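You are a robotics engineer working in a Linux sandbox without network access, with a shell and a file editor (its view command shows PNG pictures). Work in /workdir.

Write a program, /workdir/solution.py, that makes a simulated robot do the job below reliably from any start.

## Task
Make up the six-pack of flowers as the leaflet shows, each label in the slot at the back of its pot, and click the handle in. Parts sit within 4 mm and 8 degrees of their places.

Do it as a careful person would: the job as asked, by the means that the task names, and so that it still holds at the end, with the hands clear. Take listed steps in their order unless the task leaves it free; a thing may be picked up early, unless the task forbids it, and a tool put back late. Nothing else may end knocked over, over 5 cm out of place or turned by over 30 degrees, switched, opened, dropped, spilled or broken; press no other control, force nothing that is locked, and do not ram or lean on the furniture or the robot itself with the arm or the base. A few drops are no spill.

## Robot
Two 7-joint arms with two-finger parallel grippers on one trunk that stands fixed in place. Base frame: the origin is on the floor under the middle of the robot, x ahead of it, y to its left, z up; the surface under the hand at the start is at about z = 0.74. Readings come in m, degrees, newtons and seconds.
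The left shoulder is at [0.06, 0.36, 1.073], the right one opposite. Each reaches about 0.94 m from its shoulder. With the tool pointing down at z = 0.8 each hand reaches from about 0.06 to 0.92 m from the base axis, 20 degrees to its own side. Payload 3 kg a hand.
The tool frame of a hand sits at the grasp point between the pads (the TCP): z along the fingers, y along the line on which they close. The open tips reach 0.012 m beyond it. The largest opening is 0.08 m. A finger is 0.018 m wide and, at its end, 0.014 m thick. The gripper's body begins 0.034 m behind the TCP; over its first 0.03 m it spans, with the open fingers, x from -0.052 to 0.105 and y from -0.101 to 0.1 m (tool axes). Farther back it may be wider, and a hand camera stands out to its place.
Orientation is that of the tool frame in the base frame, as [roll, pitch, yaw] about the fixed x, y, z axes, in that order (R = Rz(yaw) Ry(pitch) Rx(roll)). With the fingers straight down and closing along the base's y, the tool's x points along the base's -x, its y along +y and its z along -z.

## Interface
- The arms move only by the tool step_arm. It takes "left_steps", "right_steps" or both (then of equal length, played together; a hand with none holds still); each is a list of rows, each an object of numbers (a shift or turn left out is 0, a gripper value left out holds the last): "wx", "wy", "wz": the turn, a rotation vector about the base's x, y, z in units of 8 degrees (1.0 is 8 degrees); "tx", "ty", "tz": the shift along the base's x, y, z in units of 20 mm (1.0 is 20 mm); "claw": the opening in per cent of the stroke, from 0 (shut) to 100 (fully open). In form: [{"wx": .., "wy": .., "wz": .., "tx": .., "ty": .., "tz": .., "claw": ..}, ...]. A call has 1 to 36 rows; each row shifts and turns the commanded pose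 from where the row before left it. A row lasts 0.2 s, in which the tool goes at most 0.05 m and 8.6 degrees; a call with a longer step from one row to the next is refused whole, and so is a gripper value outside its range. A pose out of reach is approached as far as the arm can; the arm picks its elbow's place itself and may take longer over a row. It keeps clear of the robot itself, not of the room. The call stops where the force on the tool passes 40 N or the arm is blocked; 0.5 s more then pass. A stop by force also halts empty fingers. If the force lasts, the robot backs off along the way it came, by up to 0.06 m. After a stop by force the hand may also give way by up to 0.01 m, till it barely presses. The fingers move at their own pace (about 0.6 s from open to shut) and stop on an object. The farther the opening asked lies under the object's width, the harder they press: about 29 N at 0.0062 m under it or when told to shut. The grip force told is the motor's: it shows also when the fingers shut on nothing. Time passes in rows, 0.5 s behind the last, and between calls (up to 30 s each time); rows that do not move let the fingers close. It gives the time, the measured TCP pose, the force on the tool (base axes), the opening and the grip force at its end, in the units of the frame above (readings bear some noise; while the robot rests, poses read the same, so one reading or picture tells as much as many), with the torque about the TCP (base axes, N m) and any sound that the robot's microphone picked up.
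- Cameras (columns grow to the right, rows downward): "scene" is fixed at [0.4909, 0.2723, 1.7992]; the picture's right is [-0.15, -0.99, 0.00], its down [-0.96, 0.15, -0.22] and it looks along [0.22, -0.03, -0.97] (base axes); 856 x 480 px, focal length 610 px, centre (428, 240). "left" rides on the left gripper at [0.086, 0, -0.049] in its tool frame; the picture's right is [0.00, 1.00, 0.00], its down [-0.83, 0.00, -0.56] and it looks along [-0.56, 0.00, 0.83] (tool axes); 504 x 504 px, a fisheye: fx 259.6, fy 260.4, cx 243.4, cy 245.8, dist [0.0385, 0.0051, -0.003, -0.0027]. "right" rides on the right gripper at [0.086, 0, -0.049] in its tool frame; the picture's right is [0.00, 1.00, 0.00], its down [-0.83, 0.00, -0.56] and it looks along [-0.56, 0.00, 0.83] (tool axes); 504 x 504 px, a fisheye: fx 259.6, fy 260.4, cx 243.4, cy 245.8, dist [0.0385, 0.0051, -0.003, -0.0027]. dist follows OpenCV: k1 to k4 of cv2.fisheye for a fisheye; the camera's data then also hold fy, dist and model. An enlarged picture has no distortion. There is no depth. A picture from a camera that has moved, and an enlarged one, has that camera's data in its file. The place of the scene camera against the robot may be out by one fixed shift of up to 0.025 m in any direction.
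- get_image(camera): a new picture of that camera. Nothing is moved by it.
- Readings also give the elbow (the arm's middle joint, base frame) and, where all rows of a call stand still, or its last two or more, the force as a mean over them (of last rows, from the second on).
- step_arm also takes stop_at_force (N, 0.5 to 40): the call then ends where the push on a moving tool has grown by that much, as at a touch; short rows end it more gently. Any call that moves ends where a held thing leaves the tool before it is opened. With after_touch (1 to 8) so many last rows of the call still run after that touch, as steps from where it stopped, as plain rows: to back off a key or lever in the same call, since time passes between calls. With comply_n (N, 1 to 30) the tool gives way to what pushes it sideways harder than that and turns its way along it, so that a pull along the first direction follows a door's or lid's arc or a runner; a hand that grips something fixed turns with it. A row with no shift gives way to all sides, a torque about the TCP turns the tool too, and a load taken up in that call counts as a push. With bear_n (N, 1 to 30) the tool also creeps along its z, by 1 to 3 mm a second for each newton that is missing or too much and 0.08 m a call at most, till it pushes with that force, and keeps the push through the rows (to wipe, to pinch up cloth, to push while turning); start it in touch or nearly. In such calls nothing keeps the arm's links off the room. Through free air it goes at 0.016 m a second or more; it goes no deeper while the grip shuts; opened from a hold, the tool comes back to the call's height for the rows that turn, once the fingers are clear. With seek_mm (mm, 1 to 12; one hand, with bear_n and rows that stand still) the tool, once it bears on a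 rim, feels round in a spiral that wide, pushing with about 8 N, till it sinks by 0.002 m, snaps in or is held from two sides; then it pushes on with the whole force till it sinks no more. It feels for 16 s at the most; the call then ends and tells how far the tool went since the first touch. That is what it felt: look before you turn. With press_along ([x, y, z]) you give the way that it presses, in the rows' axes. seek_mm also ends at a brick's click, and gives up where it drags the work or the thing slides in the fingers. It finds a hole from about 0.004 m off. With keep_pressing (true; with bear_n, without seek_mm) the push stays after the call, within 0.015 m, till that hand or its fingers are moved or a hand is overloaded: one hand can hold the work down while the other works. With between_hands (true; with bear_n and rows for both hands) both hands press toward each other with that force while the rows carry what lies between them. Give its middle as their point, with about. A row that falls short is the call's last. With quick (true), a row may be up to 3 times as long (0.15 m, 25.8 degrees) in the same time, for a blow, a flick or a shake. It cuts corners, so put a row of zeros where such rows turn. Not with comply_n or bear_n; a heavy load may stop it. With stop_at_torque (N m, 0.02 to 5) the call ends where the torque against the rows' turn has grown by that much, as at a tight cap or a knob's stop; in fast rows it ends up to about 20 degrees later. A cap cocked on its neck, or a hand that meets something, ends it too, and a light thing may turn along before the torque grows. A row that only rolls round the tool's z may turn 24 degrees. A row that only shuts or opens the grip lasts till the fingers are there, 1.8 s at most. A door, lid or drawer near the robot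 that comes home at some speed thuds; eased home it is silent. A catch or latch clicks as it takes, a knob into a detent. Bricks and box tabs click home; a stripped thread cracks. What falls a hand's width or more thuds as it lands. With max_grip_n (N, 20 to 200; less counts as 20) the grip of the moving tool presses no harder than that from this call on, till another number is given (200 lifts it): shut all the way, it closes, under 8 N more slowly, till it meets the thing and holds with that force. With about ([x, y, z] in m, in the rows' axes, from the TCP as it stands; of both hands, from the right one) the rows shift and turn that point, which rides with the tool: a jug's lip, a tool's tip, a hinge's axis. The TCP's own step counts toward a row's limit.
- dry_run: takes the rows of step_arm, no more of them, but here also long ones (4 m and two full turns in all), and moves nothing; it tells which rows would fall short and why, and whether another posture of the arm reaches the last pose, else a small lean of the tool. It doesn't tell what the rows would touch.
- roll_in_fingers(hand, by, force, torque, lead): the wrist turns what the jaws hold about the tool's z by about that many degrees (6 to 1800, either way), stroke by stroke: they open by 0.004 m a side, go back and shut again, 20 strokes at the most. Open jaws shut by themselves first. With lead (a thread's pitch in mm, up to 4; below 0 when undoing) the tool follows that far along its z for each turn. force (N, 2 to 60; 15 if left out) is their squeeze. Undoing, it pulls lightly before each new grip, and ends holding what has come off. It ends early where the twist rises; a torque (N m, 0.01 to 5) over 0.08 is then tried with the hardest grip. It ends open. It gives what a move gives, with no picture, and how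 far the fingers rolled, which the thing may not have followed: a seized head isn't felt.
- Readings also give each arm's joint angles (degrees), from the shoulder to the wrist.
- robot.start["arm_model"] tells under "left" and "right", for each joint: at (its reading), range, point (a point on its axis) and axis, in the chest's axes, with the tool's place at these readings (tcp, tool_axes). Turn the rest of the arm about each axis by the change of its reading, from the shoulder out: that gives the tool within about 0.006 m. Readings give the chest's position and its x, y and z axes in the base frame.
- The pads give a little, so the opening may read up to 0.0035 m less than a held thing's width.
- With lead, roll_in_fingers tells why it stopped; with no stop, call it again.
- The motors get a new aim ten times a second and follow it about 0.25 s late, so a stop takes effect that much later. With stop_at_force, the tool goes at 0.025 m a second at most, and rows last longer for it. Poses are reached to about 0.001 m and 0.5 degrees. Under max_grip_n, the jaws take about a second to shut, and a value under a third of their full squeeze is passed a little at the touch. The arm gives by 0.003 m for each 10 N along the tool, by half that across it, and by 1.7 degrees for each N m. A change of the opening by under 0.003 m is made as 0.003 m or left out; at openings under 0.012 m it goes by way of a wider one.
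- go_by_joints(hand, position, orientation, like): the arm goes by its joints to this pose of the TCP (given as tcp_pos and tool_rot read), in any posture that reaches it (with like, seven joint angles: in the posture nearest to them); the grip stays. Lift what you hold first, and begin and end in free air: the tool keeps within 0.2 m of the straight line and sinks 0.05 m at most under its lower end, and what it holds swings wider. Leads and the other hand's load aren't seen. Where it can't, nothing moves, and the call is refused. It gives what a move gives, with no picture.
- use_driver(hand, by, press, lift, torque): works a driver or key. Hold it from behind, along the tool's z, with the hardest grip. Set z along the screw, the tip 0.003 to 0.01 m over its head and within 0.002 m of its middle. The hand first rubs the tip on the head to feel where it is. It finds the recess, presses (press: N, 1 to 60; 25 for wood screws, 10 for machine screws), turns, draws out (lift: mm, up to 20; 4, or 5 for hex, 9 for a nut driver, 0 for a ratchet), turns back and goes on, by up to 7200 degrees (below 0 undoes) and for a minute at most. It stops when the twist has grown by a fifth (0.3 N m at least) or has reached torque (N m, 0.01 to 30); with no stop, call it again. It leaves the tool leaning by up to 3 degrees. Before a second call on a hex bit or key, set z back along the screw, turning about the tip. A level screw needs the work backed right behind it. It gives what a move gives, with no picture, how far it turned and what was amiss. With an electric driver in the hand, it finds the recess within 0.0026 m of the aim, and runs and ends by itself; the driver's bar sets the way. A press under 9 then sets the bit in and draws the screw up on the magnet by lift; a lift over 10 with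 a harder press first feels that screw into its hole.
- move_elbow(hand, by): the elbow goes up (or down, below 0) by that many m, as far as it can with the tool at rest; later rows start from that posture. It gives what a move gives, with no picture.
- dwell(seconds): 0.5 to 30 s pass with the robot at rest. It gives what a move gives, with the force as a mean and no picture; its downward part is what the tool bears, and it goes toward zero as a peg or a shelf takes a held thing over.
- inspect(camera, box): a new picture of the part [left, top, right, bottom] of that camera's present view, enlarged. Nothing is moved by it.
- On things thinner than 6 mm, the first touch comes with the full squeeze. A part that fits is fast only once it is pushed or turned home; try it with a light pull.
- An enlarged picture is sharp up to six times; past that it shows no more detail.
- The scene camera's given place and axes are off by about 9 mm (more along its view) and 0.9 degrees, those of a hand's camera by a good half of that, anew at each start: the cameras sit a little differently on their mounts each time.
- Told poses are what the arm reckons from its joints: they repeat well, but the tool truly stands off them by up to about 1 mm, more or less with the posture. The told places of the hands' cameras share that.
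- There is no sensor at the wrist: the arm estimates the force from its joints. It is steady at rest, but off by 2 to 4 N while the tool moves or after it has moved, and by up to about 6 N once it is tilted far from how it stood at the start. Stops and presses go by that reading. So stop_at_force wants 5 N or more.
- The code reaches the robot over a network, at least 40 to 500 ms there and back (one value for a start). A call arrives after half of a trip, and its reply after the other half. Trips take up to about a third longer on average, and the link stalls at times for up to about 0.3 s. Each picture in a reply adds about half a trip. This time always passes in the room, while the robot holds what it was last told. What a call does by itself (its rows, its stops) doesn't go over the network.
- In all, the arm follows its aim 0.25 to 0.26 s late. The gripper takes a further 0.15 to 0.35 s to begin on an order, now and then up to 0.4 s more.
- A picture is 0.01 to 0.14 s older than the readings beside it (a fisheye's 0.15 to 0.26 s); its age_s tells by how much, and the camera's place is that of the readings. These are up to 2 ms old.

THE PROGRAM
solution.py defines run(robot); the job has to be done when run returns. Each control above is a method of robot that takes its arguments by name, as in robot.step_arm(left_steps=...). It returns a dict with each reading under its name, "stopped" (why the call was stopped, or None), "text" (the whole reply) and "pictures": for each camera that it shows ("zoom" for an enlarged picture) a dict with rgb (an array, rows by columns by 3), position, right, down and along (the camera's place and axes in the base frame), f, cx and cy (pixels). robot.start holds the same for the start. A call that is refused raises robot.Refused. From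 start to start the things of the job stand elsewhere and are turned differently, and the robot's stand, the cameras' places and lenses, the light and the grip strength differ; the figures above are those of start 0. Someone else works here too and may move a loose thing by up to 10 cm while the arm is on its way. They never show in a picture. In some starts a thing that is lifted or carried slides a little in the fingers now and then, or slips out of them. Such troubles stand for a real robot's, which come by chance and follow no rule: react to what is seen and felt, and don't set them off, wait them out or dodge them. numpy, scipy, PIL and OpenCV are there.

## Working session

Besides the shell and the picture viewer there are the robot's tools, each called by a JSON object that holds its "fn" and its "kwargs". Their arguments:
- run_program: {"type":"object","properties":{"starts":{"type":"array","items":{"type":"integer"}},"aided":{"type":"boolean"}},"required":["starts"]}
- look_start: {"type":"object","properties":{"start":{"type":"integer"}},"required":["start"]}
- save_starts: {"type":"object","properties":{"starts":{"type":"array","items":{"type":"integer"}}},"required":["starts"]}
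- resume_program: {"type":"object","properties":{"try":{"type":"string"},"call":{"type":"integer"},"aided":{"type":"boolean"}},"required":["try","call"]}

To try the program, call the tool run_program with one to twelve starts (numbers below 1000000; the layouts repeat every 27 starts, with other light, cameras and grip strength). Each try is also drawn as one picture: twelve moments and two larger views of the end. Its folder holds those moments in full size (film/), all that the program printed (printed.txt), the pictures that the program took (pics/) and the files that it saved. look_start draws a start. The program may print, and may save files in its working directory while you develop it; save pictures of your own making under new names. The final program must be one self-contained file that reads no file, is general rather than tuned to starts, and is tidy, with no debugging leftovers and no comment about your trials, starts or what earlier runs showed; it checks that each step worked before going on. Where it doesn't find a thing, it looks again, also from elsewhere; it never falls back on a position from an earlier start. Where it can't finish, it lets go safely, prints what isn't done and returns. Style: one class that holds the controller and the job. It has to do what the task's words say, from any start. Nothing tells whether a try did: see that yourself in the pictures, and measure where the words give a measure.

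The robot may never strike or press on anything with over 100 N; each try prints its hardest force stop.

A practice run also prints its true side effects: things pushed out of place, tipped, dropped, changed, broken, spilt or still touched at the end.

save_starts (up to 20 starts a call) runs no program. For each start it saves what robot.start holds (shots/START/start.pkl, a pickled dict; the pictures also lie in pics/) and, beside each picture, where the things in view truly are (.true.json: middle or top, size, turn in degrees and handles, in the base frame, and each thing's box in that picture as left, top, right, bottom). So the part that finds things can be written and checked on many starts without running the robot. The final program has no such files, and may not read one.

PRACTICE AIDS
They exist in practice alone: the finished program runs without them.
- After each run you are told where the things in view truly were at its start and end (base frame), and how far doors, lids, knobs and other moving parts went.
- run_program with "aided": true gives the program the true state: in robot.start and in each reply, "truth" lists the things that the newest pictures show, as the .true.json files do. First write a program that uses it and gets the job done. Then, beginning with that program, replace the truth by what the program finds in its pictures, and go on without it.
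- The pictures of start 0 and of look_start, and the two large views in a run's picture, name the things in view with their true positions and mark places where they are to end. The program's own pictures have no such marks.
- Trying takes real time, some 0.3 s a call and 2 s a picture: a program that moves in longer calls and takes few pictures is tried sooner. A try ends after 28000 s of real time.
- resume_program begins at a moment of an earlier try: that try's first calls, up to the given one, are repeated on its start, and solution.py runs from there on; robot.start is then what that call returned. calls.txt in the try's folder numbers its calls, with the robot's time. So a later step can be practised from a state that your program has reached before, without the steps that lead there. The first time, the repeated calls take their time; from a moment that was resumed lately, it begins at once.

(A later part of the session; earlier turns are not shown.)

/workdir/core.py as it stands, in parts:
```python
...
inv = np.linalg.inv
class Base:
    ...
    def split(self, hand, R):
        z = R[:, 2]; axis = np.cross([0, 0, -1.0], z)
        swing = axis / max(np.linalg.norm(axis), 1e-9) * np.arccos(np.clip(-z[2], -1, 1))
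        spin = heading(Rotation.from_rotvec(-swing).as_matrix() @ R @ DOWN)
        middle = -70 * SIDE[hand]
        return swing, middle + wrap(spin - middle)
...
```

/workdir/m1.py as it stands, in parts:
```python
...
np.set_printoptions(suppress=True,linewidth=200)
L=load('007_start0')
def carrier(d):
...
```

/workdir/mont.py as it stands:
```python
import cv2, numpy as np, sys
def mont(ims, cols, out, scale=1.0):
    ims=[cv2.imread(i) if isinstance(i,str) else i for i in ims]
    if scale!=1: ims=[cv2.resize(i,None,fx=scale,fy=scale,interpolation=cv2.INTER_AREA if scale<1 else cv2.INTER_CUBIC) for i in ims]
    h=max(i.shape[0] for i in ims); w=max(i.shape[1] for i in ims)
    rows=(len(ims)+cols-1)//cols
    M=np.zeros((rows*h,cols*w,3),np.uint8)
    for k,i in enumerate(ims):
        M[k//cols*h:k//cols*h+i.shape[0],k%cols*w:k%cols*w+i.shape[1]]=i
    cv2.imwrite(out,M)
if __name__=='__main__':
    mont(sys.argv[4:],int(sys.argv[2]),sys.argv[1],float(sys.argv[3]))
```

View /workdir/v/a.png

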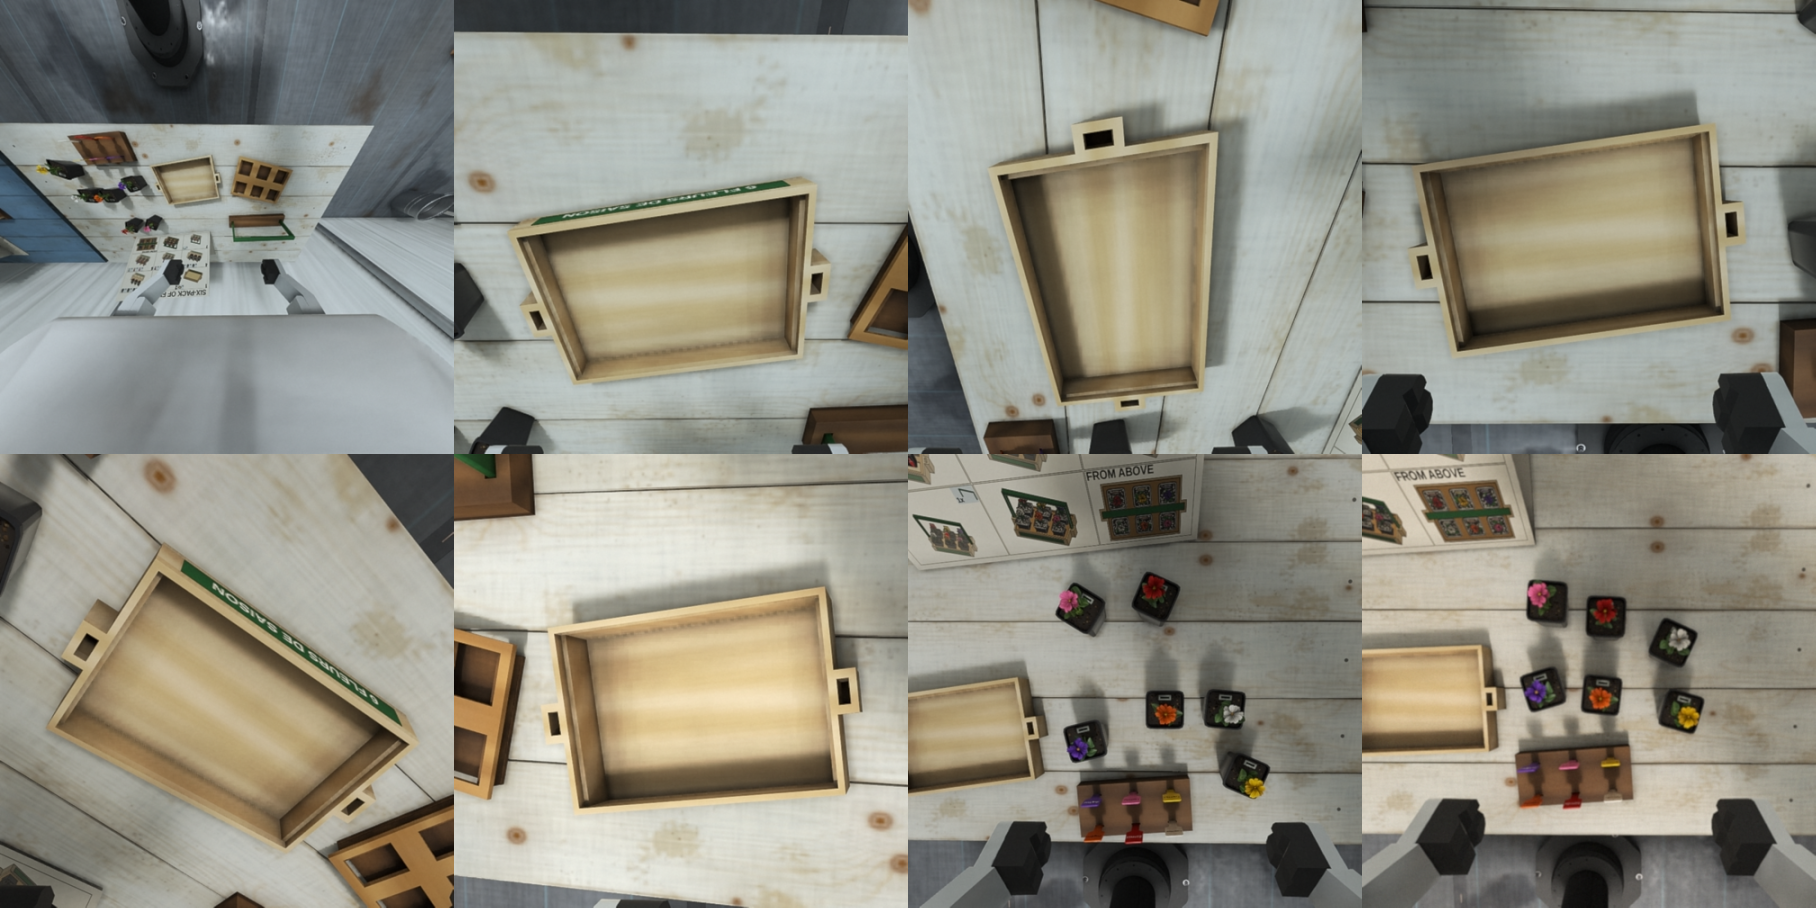

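View /workdir/v/b.png

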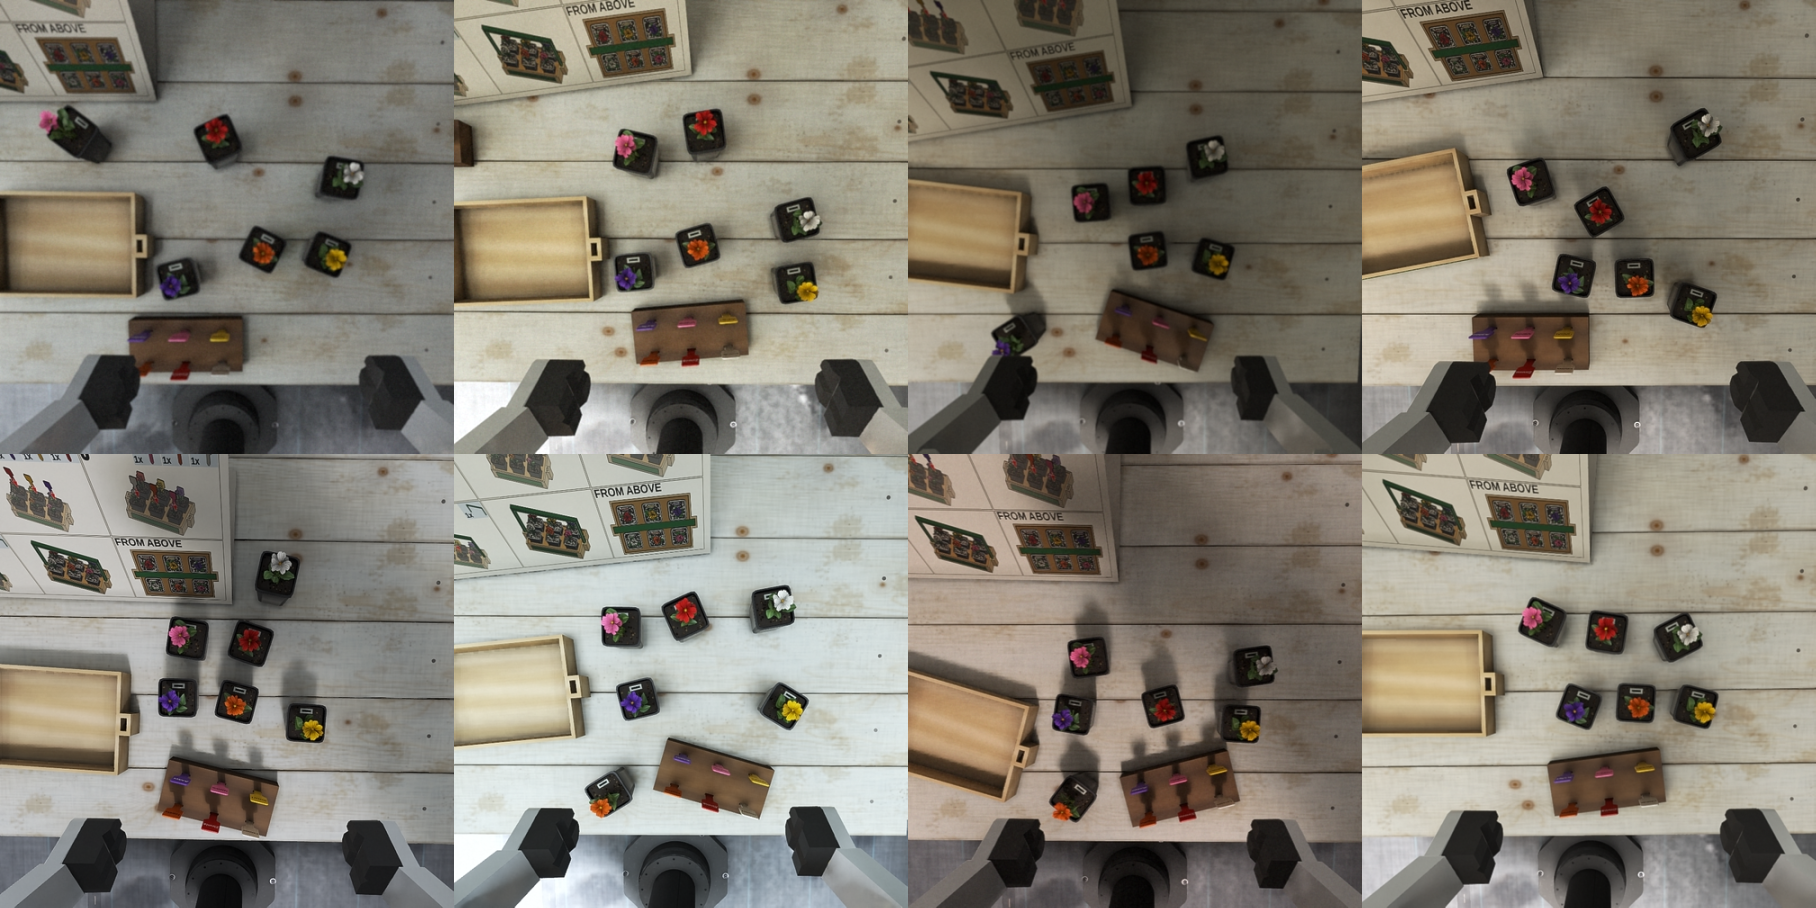

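View /workdir/start0/pics/000_scene.png

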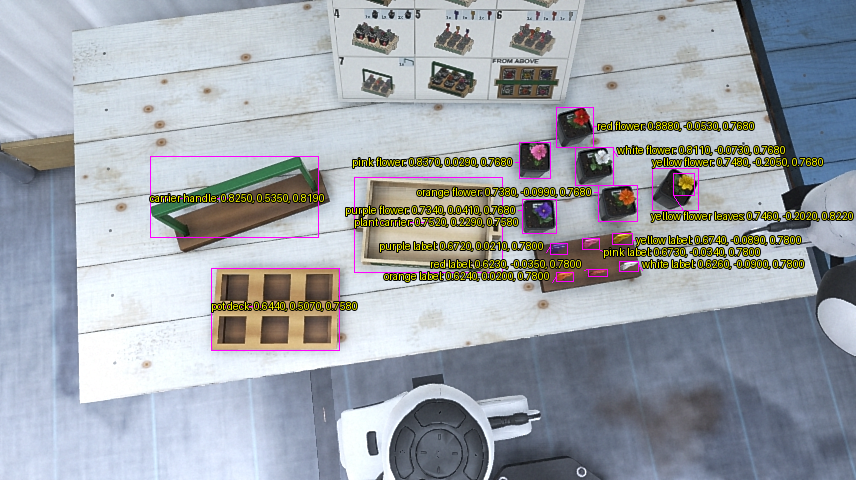

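```bash
cd /workdir && mkdir -p src && cat > src/a_geom.py <<'EOF'
"""Makes up the six-pack of flowers: deck, pots, labels and handle, in the leaflet's order."""
import cv2
import numpy as np
from numpy.linalg import inv, norm
from scipy.optimize import least_squares
from scipy.spatial.transform import Rotation

MM = 0.001
TABLE = 0.74
SIDE = {"left": 1, "right": -1}
UP = np.array([0.0, 0.0, 1.0])
DOWN = np.diag([-1.0, 1.0, -1.0])


def turn(axes, degrees):
    return Rotation.from_euler(axes, degrees, degrees=True).as_matrix()


def frame(position=(0, 0, 0), rotation=np.eye(3)):
    pose = np.eye(4)
    pose[:3, :3], pose[:3, 3] = rotation, position
    return pose


def flat(x, y, z, yaw=0.0):
    return frame((x, y, z), turn("z", yaw))


def nudge(six):
    return frame(six[:3], Rotation.from_rotvec(six[3:]).as_matrix())


def shifted(pose, by):
    return frame(by) @ pose


def carry(pose, points):
    return np.asarray(points, float) @ pose[:3, :3].T + pose[:3, 3]


def heading(pose):
    return np.degrees(np.arctan2(pose[1, 0], pose[0, 0]))


def wrap(angle, period=360.0):
    return (angle + period / 2) % period - period / 2


def rotvec(rotation):
    return Rotation.from_matrix(rotation).as_rotvec(degrees=True)


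def gap(a, b):
    return norm(a[:3, 3] - b[:3, 3])


def hand_axes(spin=0.0, lean=0.0, toward=0.0):
    """Fingers down, spun about the vertical, then leant so that they point out toward a heading."""
    return turn("z", toward) @ turn("y", -lean) @ turn("z", spin - toward) @ DOWN


def ring(centre, radius, count=12):
    angles = np.linspace(0, 2 * np.pi, count, endpoint=False)
    return np.asarray(centre) + radius * np.c_[np.cos(angles), np.sin(angles), 0 * angles]

EOF
cat > src/b_see.py <<'EOF'

# An edge is a row: its place, the way along it, the way across it into the outline,
# and how the colour changes on that way (zeros: either way).
ANY, DARKER, LIGHTER = np.zeros(3), -np.ones(3) / 3, np.ones(3) / 3
GREENER = np.array([-0.7, 0.7, 0.0])


def oblong(half_x, half_y, x=0.0, y=0.0):
    return [(x - half_x, y - half_y), (x + half_x, y - half_y), (x + half_x, y + half_y), (x - half_x, y + half_y)]


def outline(corners, z, tint, step=6.0, trim=0.1, closed=True):
    """Edges along a level outline, given anticlockwise in millimetres."""
    corners, rows = np.array(corners, float), []
    for a, b in list(zip(corners, np.roll(corners, -1, 0)))[:None if closed else -1]:
        dx, dy = (b - a) / norm(b - a)
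        for share in np.linspace(trim, 1 - trim, max(2, round(norm(b - a) / step))):
            rows.append([*(a + share * (b - a)) * MM, z * MM, dx, dy, 0, -dy, dx, 0, *tint])
    return np.array(rows)


def placed(pose, edges):
    return np.c_[carry(pose, edges[:, :3]), edges[:, 3:6] @ pose[:3, :3].T, edges[:, 6:9] @ pose[:3, :3].T, edges[:, 9:]]


def project(view, points):
    local = carry(inv(view["pose"]), points)
    return local[..., :2] / np.maximum(local[..., 2:], 1e-3) * view["f"] + view["centre"]


def sample(image, pixels):
    pixels = np.clip(pixels, -9, 9999).astype(np.float32)
    return cv2.remap(image, pixels[..., 0], pixels[..., 1], cv2.INTER_LINEAR, borderMode=cv2.BORDER_REPLICATE)


def inside(view, pixels):
    return ((pixels > 2) & (pixels < np.array(view["image"].shape[1::-1]) - 3)).all(-1)


def contrast(change, tint):
    """How far a change of colour is of the expected kind."""
    return np.where(tint.any(-1), (change * tint).sum(-1), norm(change, axis=-1) / 3 ** 0.5)


def trace(view, edges, reach):
    """For each edge the nearest clear step in the picture: its pixel, the way across it and its weight."""
    at = project(view, edges[:, :3])
    along = project(view, edges[:, :3] + 1e-4 * edges[:, 3:6]) - at
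    along /= norm(along, axis=1, keepdims=True) + 1e-12
    across = np.c_[-along[:, 1], along[:, 0]]
    across *= np.sign(((project(view, edges[:, :3] + 1e-4 * edges[:, 6:9]) - at) * across).sum(1, keepdims=True))
    steps = np.arange(-reach - 1, reach + 1.01, 0.5)
    line = at[:, None] + steps[None, :, None] * across[:, None]
    profile = sum(sample(view["image"], line + k * along[:, None]) for k in (-1.5, 0, 1.5)) / 3
    strength = contrast(profile[:, 2:] - profile[:, :-2], edges[:, None, 9:])
    before, middle, after, steps = strength[:, :-2], strength[:, 1:-1], strength[:, 2:], steps[2:-2]
    peaks = middle * (middle >= after) * (middle > before)
    pick = np.arange(len(edges)), np.argmax(peaks * np.exp(-0.5 * (steps / reach) ** 2), axis=1)
    bend = np.minimum(before[pick] - 2 * middle[pick] + after[pick], -1e-6)
    offset = steps[pick[1]] + 0.5 * np.clip(0.5 * (before[pick] - after[pick]) / bend, -1, 1)
    return at + offset[:, None] * across, across, np.clip((peaks[pick] - 1.5) / 4, 0, 1) * inside(view, at)


def fit(views, shape, pose, slack, reaches=(8, 5, 3, 2)):
    """Draws a shape onto its edges in the pictures; returns its pose and the share of its edges that were met.

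    The shape gives the edges that a view shows of it at a pose; slack is the freedom along and about its axes.
    """
    slack, change = np.asarray(slack, float), np.zeros(6)
    for reach in reaches:
        traced = []
        for view in views:
            edges = shape(view, pose @ nudge(change * slack))
            if len(edges):
                traced.append((view, edges[:, :3], *trace(view, placed(pose @ nudge(change * slack), edges), reach)))
        if not traced:
            return pose, 0.0
        weight = np.concatenate([item[4] for item in traced])

        def misses(change):
            moved = pose @ nudge(change * slack)
            return np.concatenate([((project(view, carry(moved, points)) - found) * across).sum(1)
                                   for view, points, found, across, _ in traced])

        miss = misses(change)
        slope = np.column_stack([(misses(change + 1e-3 * unit) - miss) / 1e-3 for unit in np.eye(6)])
        step = np.zeros(6)
        for width in (reach, reach / 2, reach / 4, reach / 4):
            trust = weight / (1 + ((miss + slope @ step) / width) ** 2) ** 2
            step = -np.linalg.solve(slope.T * trust @ slope + np.eye(6), slope.T * trust @ miss + change)
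        change = change + step
    return pose @ nudge(change * slack), float(np.mean((abs(misses(change)) < 1.0) * np.minimum(2 * weight, 1)))


def plan_view(view, centre, radius, cell):
    """The picture laid on the level plane through a centre: the grid's points and their colours."""
    steps = np.arange(-radius, radius, cell)
    grid = centre + np.stack([*np.meshgrid(steps, steps, indexing="ij"), np.zeros((len(steps),) * 2)], axis=-1)
    pixels = project(view, grid)
    blur = max(0.4 * norm(pixels[len(steps) // 2, len(steps) // 2] - pixels[len(steps) // 2, len(steps) // 2 + 1]), 0.1)
    return grid, sample(cv2.GaussianBlur(view["image"], (0, 0), blur), pixels), inside(view, pixels)


def scan(view, edges, centre, radius, yaws, cell=0.002, keep=3):
    """The likeliest poses of a level outline whose origin lies within a radius of a centre, at its height."""
    height = edges[0, 2]
    margin = int(norm(edges[:, :2], axis=1).max() / cell) + 2
    grid, colours, shown = plan_view(view, centre + height * UP, radius + margin * cell, cell)
    slope_x, slope_y = np.gradient(np.log(colours + 10), axis=(0, 1))
    size = len(grid) - 2 * margin
    kinds, kind_of = np.unique(edges[:, 6:].round(2) + 0.0, axis=0, return_inverse=True)
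    scores = np.zeros((len(yaws), size, size), np.float32)
    for score, yaw in zip(scores, yaws):
        offsets = np.round(edges[:, :3] @ turn("z", yaw).T / cell).astype(int) + margin
        for index, kind in enumerate(kinds):
            x, y, _ = turn("z", yaw) @ kind[:3]
            response = contrast(x * slope_x + y * slope_y, kind[3:]) - 1.5 * contrast(y * slope_x - x * slope_y, ANY)
            response = cv2.dilate((np.clip(response / 0.06, 0, 1) * shown).astype(np.float32), np.ones((3, 3)))
            for i, j, _ in offsets[kind_of.ravel() == index]:
                score += response[i:i + size, j:j + size]
    scores = np.array([cv2.GaussianBlur(score, (0, 0), 1.0) for score in scores])
    poses, near = [], round(0.012 / cell)
    for _ in range(keep):
        k, i, j = np.unravel_index(scores.argmax(), scores.shape)
        poses.append(flat(*grid[i + margin, j + margin] - height * UP, yaws[k]))
        scores[:, max(i - near, 0):i + near, max(j - near, 0):j + near] = 0
    return poses

EOF
cat > tools.py <<'EOF'
import glob, pickle, sys, time, os
import numpy as np, cv2
from mont import mont
np.set_printoptions(suppress=True,linewidth=200,precision=3)
for f in sorted(glob.glob('/workdir/src/*.py')): exec(compile(open(f).read(),f,'exec'))
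def prep(v,fix=np.eye(4)):
    im=v['rgb'].astype('f'); v['image']=cv2.GaussianBlur(im,(0,0),0.8); v['pose']=v['told']@fix; return v
def load(run):
    return {p['name']:(prep(p) if 'rgb' in p else p) for p in pickle.load(open(f'/workdir/runs/{run}/log.pkl','rb'))}
def tpose(t,z=None): return flat(*t['centre'][:2],t['foot_top_z'][0] if z is None else z,wrap(t['yaw']+90))
def show(p): return '[%.1f %.1f %.1f | %.1f %.1f %.1f]'%(*(p[:3,3]*1000),*Rotation.from_matrix(p[:3,:3]).as_euler('xyz',degrees=True))
def draw(v,P,k=1,im=None,col=(0,0,255)):
    if im is None: im=cv2.resize(v['rgb'][...,::-1],None,fx=k,fy=k,interpolation=cv2.INTER_CUBIC)
    for u in project(v,np.asarray(P)[:,:3]):
        if np.all(abs(u)<2000): cv2.circle(im,tuple(np.round(((u+.5)*k-.5)*8).astype(int)),7,col,-1,cv2.LINE_AA,3)
    return im
EOF
cat > t1.py <<'EOF'
from tools import *
CARRIER=np.vstack([outline(oblong(70,106),36,DARKER),outline(oblong(75,111),36,ANY,9)]+[placed(flat(0,0,0,a),np.vstack([outline(oblong(9.4,4.4,0,117),36,DARKER,3,0.2),outline([(16,111),(16,127),(-16,127),(-16,111)],36,ANY,6,0.2,False)])) for a in (0,180)])
shape=lambda v,p:CARRIER
def pnp(v,guess,rad,yaws):
    best=(None,-1)
    for dz in (0,-0.01,0.01):
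        for p in scan(v,CARRIER,guess[:3,3]+dz*UP,rad,yaws,keep=2):
            p,s=fit([v],shape,p,[.01,.01,.01,.02,.02,.05],(6,4,3,2))
            p,s=fit([v],shape,p,[.01,.01,.01,.05,.05,.05],(3,2,2))
            if s>best[1]: best=(p,s)
    return best
corners=np.c_[oblong(.075,.111),[.036]*4]
for run in sorted(glob.glob('runs/009*')):
    L=load(run[5:]); T=L['truth']['T']; C=tpose(T['plant carrier']); t=time.time()
    p,s=pnp(L['sl'],flat(.75,.25,TABLE),0.2,np.arange(-45,46,3))
    print(run[-2:],show(C),show(p),round(s,2),round(time.time()-t,1))
    F={}
    for n in 'c0 c1 c2 r0 r1'.split():
        F[n]=pnp(L[n],flat(*p[:2,3],TABLE),0.03,heading(p)+np.arange(-3,4,1.5))
    def mis(x):
        car=flat(x[12],x[13],TABLE,x[14]); o=[]
        for n,(q,s) in F.items():
            v=L[n]; fx=nudge(x[:6] if n[0]=='c' else x[6:12])
            o.append((project(dict(v,pose=v['told']@fx),carry(car,corners))-project(v,carry(q,corners))).ravel())
        return np.concatenate(o+[x[:12]*30])
    r=least_squares(mis,np.r_[np.zeros(12),p[:2,3],heading(p)],x_scale=[.01]*14+[1])
    print('    ',[round(s,2) for q,s in F.values()],'rms',r.fun[:40].reshape(5,8).std(1).round(2),r.x[12:]*[1000,1000,1],show(nudge(r.x[:6])),show(nudge(r.x[6:12])))
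    pickle.dump(dict(left=nudge(r.x[:6]),right=nudge(r.x[6:12])),open(run+'/fix.pkl','wb'))
EOF
time python3 t1.py
```

```text
28 [706.0 217.0 740.0 | 0.0 0.0 8.0] [709.7 205.8 728.5 | -1.3 1.3 7.6] 0.77 7.7
     [0.87, 0.97, 0.97, 0.97, 0.97] rms [0.44 0.36 0.34 0.37 0.31] [707.109 217.41    8.323] [4.1 -3.2 -9.5 | -0.5 0.7 -0.3] [-2.2 -4.4 -0.8 | 0.7 -0.6 -0.2]
29 [746.0 202.0 740.0 | 0.0 0.0 2.0] [751.9 202.3 727.4 | -1.1 1.7 2.0] 0.78 7.5
     [0.88, 0.97, 0.93, 0.88, 0.96] rms [0.16 0.11 0.19 0.21 0.23] [747.188 202.209   2.516] [-1.9 1.4 -9.1 | 0.0 -0.0 -0.2] [3.1 3.7 4.6 | -0.2 -0.3 -0.1]
32 [758.0 188.0 740.0 | 0.0 0.0 0.0] [765.5 183.9 733.5 | -0.7 0.9 -0.2] 0.7 7.2
     [0.8, 0.86, 0.89, 0.89, 0.97] rms [0.35 0.42 0.65 0.83 0.57] [757.259 186.997  -0.85 ] [0.9 -3.2 -5.6 | 0.2 0.0 0.8] [-4.3 -1.0 0.8 | -0.1 0.2 0.2]
35 [746.0 193.0 740.0 | 0.0 0.0 3.0] [753.0 187.4 728.8 | -1.5 0.1 2.6] 0.69 7.0
     [0.87, 0.94, 0.94, 0.97, 0.97] rms [0.56 0.62 0.86 1.51 1.28] [747.617 191.766   3.907] [0.6 -2.4 -5.8 | -0.4 0.3 -0.9] [-3.1 0.2 -0.2 | 0.4 0.0 -1.2]
36 [779.0 223.0 740.0 | 0.0 0.0 -6.0] [790.2 219.3 723.5 | -1.3 2.2 -7.0] 0.69 7.3
     [0.87, 0.97, 0.96, 0.86, 0.87] rms [0.35 0.46 0.37 0.34 0.28] [778.253 223.514  -5.797] [-0.4 -2.1 -7.2 | 0.4 0.3 -0.6] [5.6 -4.6 -16.5 | 0.1 0.3 -0.7]
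38 [795.0 220.0 740.0 | 0.0 0.0 11.0] [800.0 211.3 726.3 | -0.6 1.7 10.8] 0.7 7.1
     [0.88, 0.97, 0.9, 0.9, 0.97] rms [0.22 0.22 0.35 0.53 0.39] [795.223 220.179  10.983] [3.2 3.4 -4.6 | 0.3 0.2 0.1] [-3.8 -0.2 8.5 | 0.1 0.4 -0.4]
39 [730.0 210.0 740.0 | 0.0 0.0 -3.0] [726.6 204.4 728.1 | -1.6 1.4 -3.4] 0.7 6.9
     [0.88, 0.97, 0.95, 0.94, 0.96] rms [0.42 0.39 0.32 0.28 0.4 ] [729.86  210.155  -2.619] [1.9 6.3 -1.8 | 0.3 0.2 -0.3] [1.2 -4.4 -0.8 | 0.4 0.1 -0.6]
44 [764.0 210.0 740.0 | 0.0 0.0 6.0] [771.9 210.4 737.9 | 0.6 -0.5 6.4] 0.72 7.3
     [0.86, 0.97, 0.96, 0.97, 0.97] rms [0.38 0.76 0.52 0.28 0.31] [763.807 208.438   6.368] [-3.6 -4.3 2.8 | 0.3 -0.1 -0.2] [2.1 -3.1 -5.9 | -0.3 0.7 -0.4]
46 [716.0 229.0 740.0 | 0.0 0.0 -16.0] [717.0 252.8 771.6 | 3.4 -0.8 -16.6] 0.67 7.1
     [0.87, 0.97, 0.97, 0.88, 0.97] rms [0.55 0.68 0.53 1.08 0.87] [716.613 229.328 -15.056] [-2.8 3.6 0.5 | 0.6 -0.3 -2.1] [1.4 -6.1 -6.2 | 0.7 -0.2 -1.6]
52 [779.0 208.0 740.0 | 0.0 0.0 0.0] [776.0 214.2 741.0 | 3.0 -1.7 -0.0] 0.66 7.3
     [0.88, 0.97, 0.98, 0.97, 0.97] rms [0.36 0.73 0.41 0.8  0.53] [780.147 208.343  -2.07 ] [3.0 -1.8 -2.7 | -0.0 -0.8 1.3] [-1.3 0.3 -0.2 | -0.4 -0.7 2.2]
real	1m29.162s
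user	1m28.646s
sys	0m0.449s
```

```bash
cd /workdir && cat > t2.py <<'EOF'
from tools import *
exec(open('t1.py').read().split('corners=')[0].split('\n',1)[1])
for run in sorted(glob.glob('runs/009*')):
    L=load(run[5:]); T=L['truth']['T']; C=tpose(T['plant carrier']); fx=pickle.load(open(run+'/fix.pkl','rb'))
    F={}
    for n in 'c0 c1 c2 r0 r1'.split():
        v=prep(L[n],fx[L[n]['hand']])
        p,s=fit([v],shape,C,[.01,.01,.002,.005,.005,.05],(6,4,3,2))
        p,s=fit([v],shape,p,[.01,.01,.01,.05,.05,.05],(3,2,2))
        F[n]=inv(p)@v['pose']
    def mis(x):
        car=flat(x[12],x[13],TABLE,x[14]); o=[]
        for n,q in F.items():
            a=L[n]['told']@nudge(x[:6] if n[0]=='c' else x[6:12]); b=car@q
            o+=[(a[:3,3]-b[:3,3])/0.0006,rotvec(a[:3,:3]@b[:3,:3].T)/0.12]
        return np.concatenate(o+[x[:12]/np.tile([.005,.005,.008,.008,.008,.008],2)])
    r=least_squares(mis,np.r_[np.zeros(12),C[:2,3],heading(C)],x_scale=[.01]*14+[1])
    e=r.fun[:30].reshape(5,6)*([.6]*3+[.12]*3)
    print(run[-2:],show(C),r.x[12:]*[1000,1000,1],show(nudge(r.x[:6])),show(nudge(r.x[6:12])),np.sqrt((e**2).mean(0)).round(2))
    if run[-2:] in('35','52'): print(e.round(2))
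EOF
time python3 t2.py
```

```text
28 [706.0 217.0 740.0 | 0.0 0.0 8.0] [706.038 216.804   8.506] [2.3 -2.7 -9.5 | -0.5 0.9 -0.4] [-3.0 -4.8 -1.6 | 0.6 -0.4 -0.3] [0.29 0.34 0.31 0.11 0.15 0.12]
29 [746.0 202.0 740.0 | 0.0 0.0 2.0] [746.521 202.104   2.465] [-2.5 1.4 -9.2 | 0.0 0.0 -0.1] [2.9 3.6 4.3 | -0.3 -0.2 -0.1] [0.13 0.34 0.08 0.05 0.11 0.04]
32 [758.0 188.0 740.0 | 0.0 0.0 0.0] [756.99  186.967  -0.325] [-0.1 -3.5 -5.4 | 0.2 0.2 0.3] [-4.1 0.3 -0.5 | 0.2 0.3 -0.3] [0.28 0.76 0.42 0.06 0.06 0.05]
35 [746.0 193.0 740.0 | 0.0 0.0 3.0] [746.646 193.424   2.586] [0.3 -2.8 -6.6 | -0.4 0.1 0.4] [-2.1 -1.5 2.6 | -0.1 -0.3 0.1] [0.8  0.53 0.68 0.23 0.24 0.19]
[[-0.49  0.68  0.34 -0.23 -0.26 -0.07]
 [-0.55  0.35 -0.52 -0.07 -0.1   0.02]
 [-0.88  0.13 -0.23 -0.12 -0.35  0.01]
 [ 0.98 -0.33  1.09 -0.1  -0.26 -0.37]
 [ 0.94 -0.83 -0.82 -0.41 -0.16  0.19]]
36 [779.0 223.0 740.0 | 0.0 0.0 -6.0] [778.595 223.682  -6.226] [0.2 -2.6 -7.4 | 0.3 0.2 -0.2] [5.9 -4.3 -16.0 | 0.1 0.2 -0.3] [0.37 0.54 0.14 0.05 0.05 0.05]
38 [795.0 220.0 740.0 | 0.0 0.0 11.0] [794.509 220.004  10.907] [2.5 3.0 -4.7 | 0.2 0.2 0.1] [-3.8 -0.1 7.2 | 0.1 0.4 -0.3] [0.18 0.16 0.34 0.12 0.14 0.02]
39 [730.0 210.0 740.0 | 0.0 0.0 -3.0] [729.598 210.258  -2.683] [0.8 5.8 -2.1 | 0.2 0.4 -0.2] [1.5 -4.2 -0.9 | 0.3 0.0 -0.5] [0.42 0.35 0.35 0.04 0.05 0.05]
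44 [764.0 210.0 740.0 | 0.0 0.0 6.0] [764.199 209.387   5.799] [-3.0 -4.4 2.9 | 0.4 -0.2 0.3] [3.2 -2.4 -5.1 | -0.3 0.4 0.1] [0.64 0.45 0.22 0.14 0.06 0.1 ]
46 [716.0 229.0 740.0 | 0.0 0.0 -16.0] [716.229 229.234 -16.236] [-3.8 1.5 0.4 | 0.2 -0.3 -0.9] [0.9 -5.6 -6.9 | 0.5 -0.1 -0.3] [0.37 0.84 0.72 0.13 0.17 0.14]
52 [779.0 208.0 740.0 | 0.0 0.0 0.0] [779.606 208.638  -0.401] [1.2 -1.2 -2.9 | 0.1 -0.4 -0.3] [-2.6 -1.2 0.1 | -0.4 -0.4 0.5] [0.22 0.27 0.54 0.11 0.14 0.09]
[[ 0.3   0.01  0.63 -0.12 -0.16 -0.06]
 [ 0.1   0.42 -0.86  0.06 -0.01  0.02]
 [-0.22  0.14  0.15 -0.14 -0.09 -0.02]
 [ 0.11 -0.24 -0.44 -0.14  0.19 -0.09]
 [-0.29 -0.33  0.31 -0.04  0.19  0.16]]
real	0m1.113s
user	0m1.189s
sys	0m0.084s
```

```bash
cd /workdir && cat >> src/b_see.py <<'EOF'

def silhouette(view, pose, corners, tint, step=0.004):
    """Edges along the outline that a convex body shows in a view."""
    hull = corners[cv2.convexHull(project(view, carry(pose, corners)).astype(np.float32), returnPoints=False)[:, 0]]
    rows = []
    for a, b in zip(hull, np.roll(hull, -1, 0)):
        count = int(norm(b - a) / step)
        for share in (np.arange(count) + 0.5) / max(count, 1):
            point = a + share * (b - a)
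            rows.append([*point, *(b - a) / norm(b - a), *(corners.mean(0) - point) * 20, *tint])
    return np.reshape(rows, (-1, 12))


def tints(view, points):
    """The colours at some points, with the table taken for white."""
    return sample(view["image"], project(view, points)[None])[0] / view["white"]

EOF
cat > src/c_parts.py <<'EOF'

def both_ends(edges):
    return np.vstack([edges, placed(flat(0, 0, 0, 180), edges)])


def octagon(half, flat_half, z):
    side = np.array([[half, -flat_half, z], [half, flat_half, z]]) * MM
    return np.vstack([side @ turn("z", angle).T for angle in (0, 90, 180, 270)])


# The parts' own axes: origin under the middle, x to the back, y to the left.
LUGS = both_ends(np.vstack([outline(oblong(9.4, 4.4, 0, 117), 36, DARKER, 3, 0.2),
                            outline([(16, 111), (16, 127), (-16, 127), (-16, 111)], 36, ANY, 6, 0.2, False)]))
CARRIER = np.vstack([outline(oblong(70, 106), 36, DARKER), outline(oblong(75, 111), 36, ANY, 9), LUGS])
HOLES = {"red": (36, 72), "yellow": (36, 0), "purple": (36, -72),
         "white": (-36, 72), "orange": (-36, 0), "pink": (-36, -72)}
DECK = np.vstack([outline(oblong(69, 105), 4, ANY, 12)]
                 + [outline(oblong(23.2, 23.2, *hole), 4, DARKER, 10, 0.2) for hole in HOLES.values()])
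POT = np.vstack([octagon(26, 20, 56), octagon(26, 20, 51), octagon(19, 15, 0)])
POT_RIM = outline(oblong(26, 26), 56, DARKER, 6, 0.18)
SLOT = np.array([16.3, 0, 51]) * MM
SLOT_FRAME = outline(oblong(3.4, 8.5, SLOT[0] / MM), SLOT[2] / MM, LIGHTER, 2, 0.2)
BLOOM = np.array([-4, 0, 99]) * MM


def pot_edges(view, pose):
    return silhouette(view, pose, POT, DARKER)

EOF
cat >> tools.py <<'EOF'
def white(v):
    px=v['image'][::4,::4].reshape(-1,3); l=px.sum(1); sat=(px.max(1)-px.min(1))/(px.max(1)+1)
    sel=(l>np.percentile(l,45))&(l<np.percentile(l,90)); sel&=sat<=np.percentile(sat[sel],70)
    v['white']=np.median(px[sel],0); return v
EOF
cat > t3.py <<'EOF'
from tools import *
import colorsys
ims=[]; D={}
for run in sorted(glob.glob('runs/009*')):
    L=load(run[5:]); T=L['truth']['T']; fx=pickle.load(open(run+'/fix.pkl','rb'))
    v=white(prep(L['sr'],fx['right'])); t=time.time(); im=None; out=[]
    for p in scan(v,POT_RIM,np.array([.76,-.06,TABLE]),0.28,np.arange(-45,45,6),keep=14):
        p,s=fit([v],pot_edges,p,[.005,.005,1e-4,1e-4,1e-4,.2],(5,4,3,2))
        rim=np.median(tints(v,carry(p,POT_RIM[:,:3]*[.93,.93,1])).max(1))
        col=np.median(tints(v,carry(p,np.vstack([ring(BLOOM,r) for r in(.004,.007)]))),0)
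        n=min([k for k in T if k.endswith('flower')],key=lambda k:norm(tpose(T[k])[:2,3]-p[:2,3]))
        e=(p[:2,3]-tpose(T[n])[:2,3])*1000
        if norm(e)<8:
            D.setdefault(n,[]).append(col); out.append('%s %.2f %.2f (%.1f %.1f %.0f)'%(n[:3],s,rim,*e,wrap(heading(p)-heading(tpose(T[n])),90)))
        elif s>0.5: out.append('XX %.2f %.2f'%(s,rim))
        im=draw(v,carry(p,pot_edges(v,p)[:,:3]),1,im)
    print(run[-2:],*out,round(time.time()-t,1)); ims.append(im)
for n,c in D.items():
    h=np.array([colorsys.rgb_to_hsv(*x) for x in c]); h[:,0]=(h[:,0]*360+40)%360-40
    print(n,len(c),h.min(0),h.max(0))
mont(ims[:4],4,'v/a.png',0.9)
EOF
time python3 t3.py
```

```text
28 red 0.89 0.15 (1.7 -0.7 -0) pur 0.89 0.26 (2.3 -1.1 -1) ora 1.00 0.22 (2.3 -0.8 0) yel 0.81 0.26 (1.7 -1.1 0) pin 0.94 0.20 (2.0 -1.4 1) whi 0.82 0.18 (1.7 -1.9 -0) whi 0.52 0.31 (2.6 6.4 3) 0.7
29 whi 0.81 0.18 (1.3 -0.3 2) red 0.96 0.18 (1.3 0.2 -1) pur 0.90 0.26 (1.2 0.4 2) yel 0.72 0.24 (1.9 -1.0 -3) pin 0.84 0.21 (0.6 0.4 2) ora 1.00 0.27 (1.2 -0.6 0) 0.6
32 red 0.77 0.26 (-0.5 -0.6 0) ora 0.98 0.25 (-1.0 0.4 -0) pur 0.56 0.33 (-0.3 0.2 -3) yel 0.79 0.21 (-2.1 0.6 -1) whi 0.34 0.20 (-1.8 -3.2 5) pin 0.70 0.32 (0.8 -1.4 -1) 0.6
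35 red 0.76 0.19 (4.1 -0.4 1) ora 0.98 0.25 (2.5 -3.9 2) yel 0.87 0.18 (4.8 -6.1 0) pur 0.52 0.31 (-0.1 -1.9 9) pin 0.67 0.21 (2.2 -0.8 0) whi 0.76 0.18 (6.2 -3.5 1) whi 0.42 0.45 (3.4 6.3 1) 0.6
36 red 0.87 0.18 (0.9 -0.2 2) yel 0.86 0.20 (1.6 -1.4 -0) pin 0.97 0.25 (-0.7 0.8 2) ora 1.00 0.25 (-0.0 -1.0 1) whi 0.54 0.16 (3.1 -1.1 4) pur 0.68 0.45 (-1.9 -2.4 3) 0.6
38 red 0.98 0.19 (0.9 2.0 0) ora 1.00 0.24 (2.0 1.4 1) pin 0.89 0.19 (0.6 2.3 -0) pur 0.94 0.24 (1.3 1.2 1) yel 0.83 0.22 (2.0 1.7 1) whi 0.87 0.17 (2.5 3.5 -1) XX 0.56 0.41 XX 0.61 0.40 0.6
39 red 0.92 0.14 (-0.9 -3.2 -0) pur 0.94 0.22 (0.1 -3.1 -2) yel 0.94 0.19 (-0.7 -3.6 -1) pin 0.93 0.17 (-0.3 -3.1 1) ora 0.96 0.20 (-0.4 -2.5 -0) whi 0.88 0.14 (-1.0 -2.8 -0) XX 0.63 0.29 XX 0.53 0.25 XX 0.57 0.59 0.6
44 yel 0.94 0.27 (0.9 -1.8 0) red 0.76 0.22 (-0.9 -0.8 1) pur 0.90 0.28 (-0.5 -1.8 0) ora 0.79 0.34 (-0.9 -2.9 -1) pin 0.79 0.25 (-0.8 -1.4 0) whi 0.69 0.23 (0.6 -0.5 3) XX 0.51 0.66 0.6
46 red 1.00 0.27 (4.4 -2.6 1) yel 0.81 0.23 (6.7 -2.8 1) pur 0.71 0.30 (1.6 -3.1 -2) pin 0.90 0.20 (1.6 -1.4 2) whi 0.70 0.16 (6.8 -1.3 1) ora 0.77 0.40 (2.3 -5.0 1) XX 0.51 0.76 0.6
52 red 0.97 0.21 (-2.1 0.1 -2) pur 0.92 0.25 (-1.7 3.0 -2) ora 0.98 0.22 (-3.7 2.5 -2) yel 0.86 0.20 (-5.8 3.3 -1) pin 0.76 0.23 (-0.2 -0.9 -1) whi 0.94 0.22 (-6.4 0.0 -2) 0.6
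red flower 10 [1.868 0.869 0.442] [4.281 0.925 0.687]
purple flower 10 [260.911   0.391   0.489] [267.157   0.701   0.798]
orange flower 10 [18.644  0.889  0.656] [21.325  0.95   1.226]
yellow flower 10 [42.43   0.92   0.773] [47.789  0.967  0.945]
pink flower 10 [-28.932   0.522   0.97 ] [-22.128   0.607   1.238]
white flower 12 [-17.773   0.005   0.597] [50.391  0.076  0.923]
real	0m6.973s
user	0m6.999s
sys	0m0.152s
```

```bash
cd /workdir && ls runs/009_start28/pics; cat runs/009_start28/pics/$(ls runs/009_start28/pics | grep zoom | grep json | head -1); echo; head -c 900 runs/009_start28/calls.txt; df -h . | tail -1; grep -n "def stretch" -A12 base.py; python3 - <<'EOF'
import pickle
s=pickle.load(open('shots/0/start.pkl','rb'))
print(s.keys()); print(s['arm_model']['left'])
EOF
```

```text
000_left.json
000_left.png
000_right.json
000_right.png
000_scene.json
000_scene.png
003_zoom.json
003_zoom.png
004_left.json
004_left.png
007_zoom.json
007_zoom.png
009_zoom.json
009_zoom.png
012_zoom.json
012_zoom.png
016_zoom.json
016_zoom.png
019_zoom.json
019_zoom.png
021_zoom.json
021_zoom.png
022_right.json
022_right.png
{"position": [0.6203, 0.3607, 1.2], "right": [0.0047, 1.0, 0.0001], "down": [0.8273, -0.004, 0.5617], "along": [0.5617, -0.0026, -0.8273], "f": 117.5, "cx": 251.8, "cy": 251.8, "age_s": 0.223}
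1 2.2 s step_arm
2 4.2 s step_arm
3 4.2 s inspect
4 4.3 s get_image
5 6.2 s step_arm
6 6.2 s inspect
7 9.4 s step_arm
8 9.5 s inspect
9 13.3 s step_arm
10 13.4 s inspect
11 17.2 s step_arm
12 20.4 s step_arm
13 20.5 s inspect
14 25.5 s step_arm
15 25.6 s inspect
16 27.2 s step_arm
17 27.2 s inspect
18 27.4 s get_image
/dev/vda        252G  1.8G   80G   3% /
50:def stretch(h,p,R):
51-    z=R[:,2]; d=SH[h]-(np.array(p)-0.2074*z); a=d@z; r=np.linalg.norm(d-a*z)
52-    return np.hypot(a,r-0.088)
dict_keys(['stopped', 'text', 'clock', 'left_tcp_pos', 'left_tool_rot', 'left_force', 'left_wrist_torque', 'left_grip_width', 'left_gripper_force', 'left_joint angles', 'left_elbow', 'right_tcp_pos', 'right_tool_rot', 'right_force', 'right_wrist_torque', 'right_grip_width', 'right_gripper_force', 'right_joint angles', 'right_elbow', 'chest position', 'chest axes', 'pictures', 'arm_model'])
{'at': [5.61, -27.34, 7.11, 145.21, 3.68, 62.04, 10.12], 'range': [[-164.0, 164.0], [-99.0, 99.0], [-164.0, 164.0], [6.0, 174.0], [-164.0, 164.0], [-33.0, 179.0], [-209.0, 119.0]], 'point': [[0.06, 0.36, 0.0], [0.06, 0.36, 0.0], [-0.0844, 0.3742, 0.2807], [-0.0131, 0.3569, 0.3183], [0.3577, 0.2848, 0.2107], [0.3577, 0.2848, 0.2107], [0.4443, 0.2693, 0.1037]], 'axis': [[0.0, 0.0, -1.0], [0.0978, 0.9952, 0.0], [0.4571, -0.0449, -0.8883], [0.2064, 0.9768, 0.0568], [-0.869, 0.1563, 0.4695], [0.1771, 0.9842, 0.0002], [0.0006, -0.0003, 1.0]], 'slides': [False, False, False, False, False, False, False], 'tcp': [0.4442, 0.2693, 0.0037], 'tool_axes': [[-1.0, 0.0015, 0.0006], [0.0015, 1.0, 0.0003], [-0.0006, 0.0003, -1.0]]}
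```

```bash
cd /workdir && sed -i "s/^    e=r.fun\[:30\].*/&\n    pickle.dump(dict(left=nudge(r.x[:6]),right=nudge(r.x[6:12])),open(run+'\/fix.pkl','wb'))/" t2.py && python3 t2.py >/dev/null && cat >> tools.py <<'EOF'
def rect(v,pose,xr,yr,ppm=5,grid=10,gamma=1):
    xs=np.arange(xr[0],xr[1],1/ppm); ys=np.arange(yr[1],yr[0],-1/ppm)
    X,Y=np.meshgrid(xs,ys); P=carry(pose,np.stack([X,Y,X*0],-1)/1000)
    uv=project(v,P).astype('f')
    im=cv2.remap(v['rgb'][...,::-1].copy(),uv[...,0],uv[...,1],cv2.INTER_CUBIC)
    im=((im/255)**gamma*255).astype('u1')
    if grid:
        o=im.copy()
        for x in range(int(np.ceil(xr[0]/grid))*grid,int(xr[1]),grid):
            u=int(round((x-xr[0])*ppm)); cv2.line(o,(u,0),(u,9999),(255,255,0))
            for i in (im,o): cv2.putText(i,str(x),(u+1,10),0,.33,(0,0,255))
        for y in range(int(np.ceil(yr[0]/grid))*grid,int(yr[1]),grid):
            w=int(round((yr[1]-y)*ppm)); cv2.line(o,(0,w),(9999,w),(255,255,0))
            for i in (im,o): cv2.putText(i,str(y),(0,w-1),0,.33,(0,0,255))
        im=cv2.addWeighted(im,.75,o,.25,0)
    return im
FIX0=dict(left=nudge(np.r_[np.array([-0.4,-0.6,-13.2])/1000,np.radians([0.33,0.31,-0.19])]),right=nudge(np.r_[np.array([0.6,-0.35,9.0])/1000,np.radians([0.05,-0.18,0.7])]))
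EOF
python3 - <<'EOF'
from tools import *
L=load('007_start0'); print([(n,v['hand']) for n,v in L.items()])
M=load('008_start0'); print([(n,v['hand']) for n,v in M.items()])
names=[n for n in L if n[0] not in 'cr']
ims=[cv2.putText(L[n]['rgb'][...,::-1].copy(),n,(5,20),0,.7,(0,0,255),2) for n in names]+[cv2.putText(M[n]['rgb'][...,::-1].copy(),n,(5,20),0,.7,(0,0,255),2) for n in M]
mont(ims,6,'v/a.png',0.62)
EOF
```

```text
[('c0', 'left'), ('c1', 'left'), ('c2', 'left'), ('c3', 'left'), ('s0', 'left'), ('s1', 'left'), ('corner', 'left'), ('d0', 'left'), ('d1', 'left'), ('d2', 'left'), ('h0', 'left'), ('h1', 'left'), ('h2', 'left'), ('h3', 'left'), ('h4', 'left'), ('leaf0', 'left'), ('leaf1', 'left'), ('r0', 'right'), ('r1', 'right'), ('r2', 'right'), ('all', 'right'), ('p0', 'right'), ('p1', 'right'), ('p2', 'right'), ('l0', 'right')]
[('a0', 'left'), ('a1', 'left'), ('a2', 'right'), ('a3', 'right'), ('a4', 'left'), ('b0', 'left'), ('b1', 'left'), ('b2', 'right'), ('b3', 'right'), ('b4', 'right')]
```

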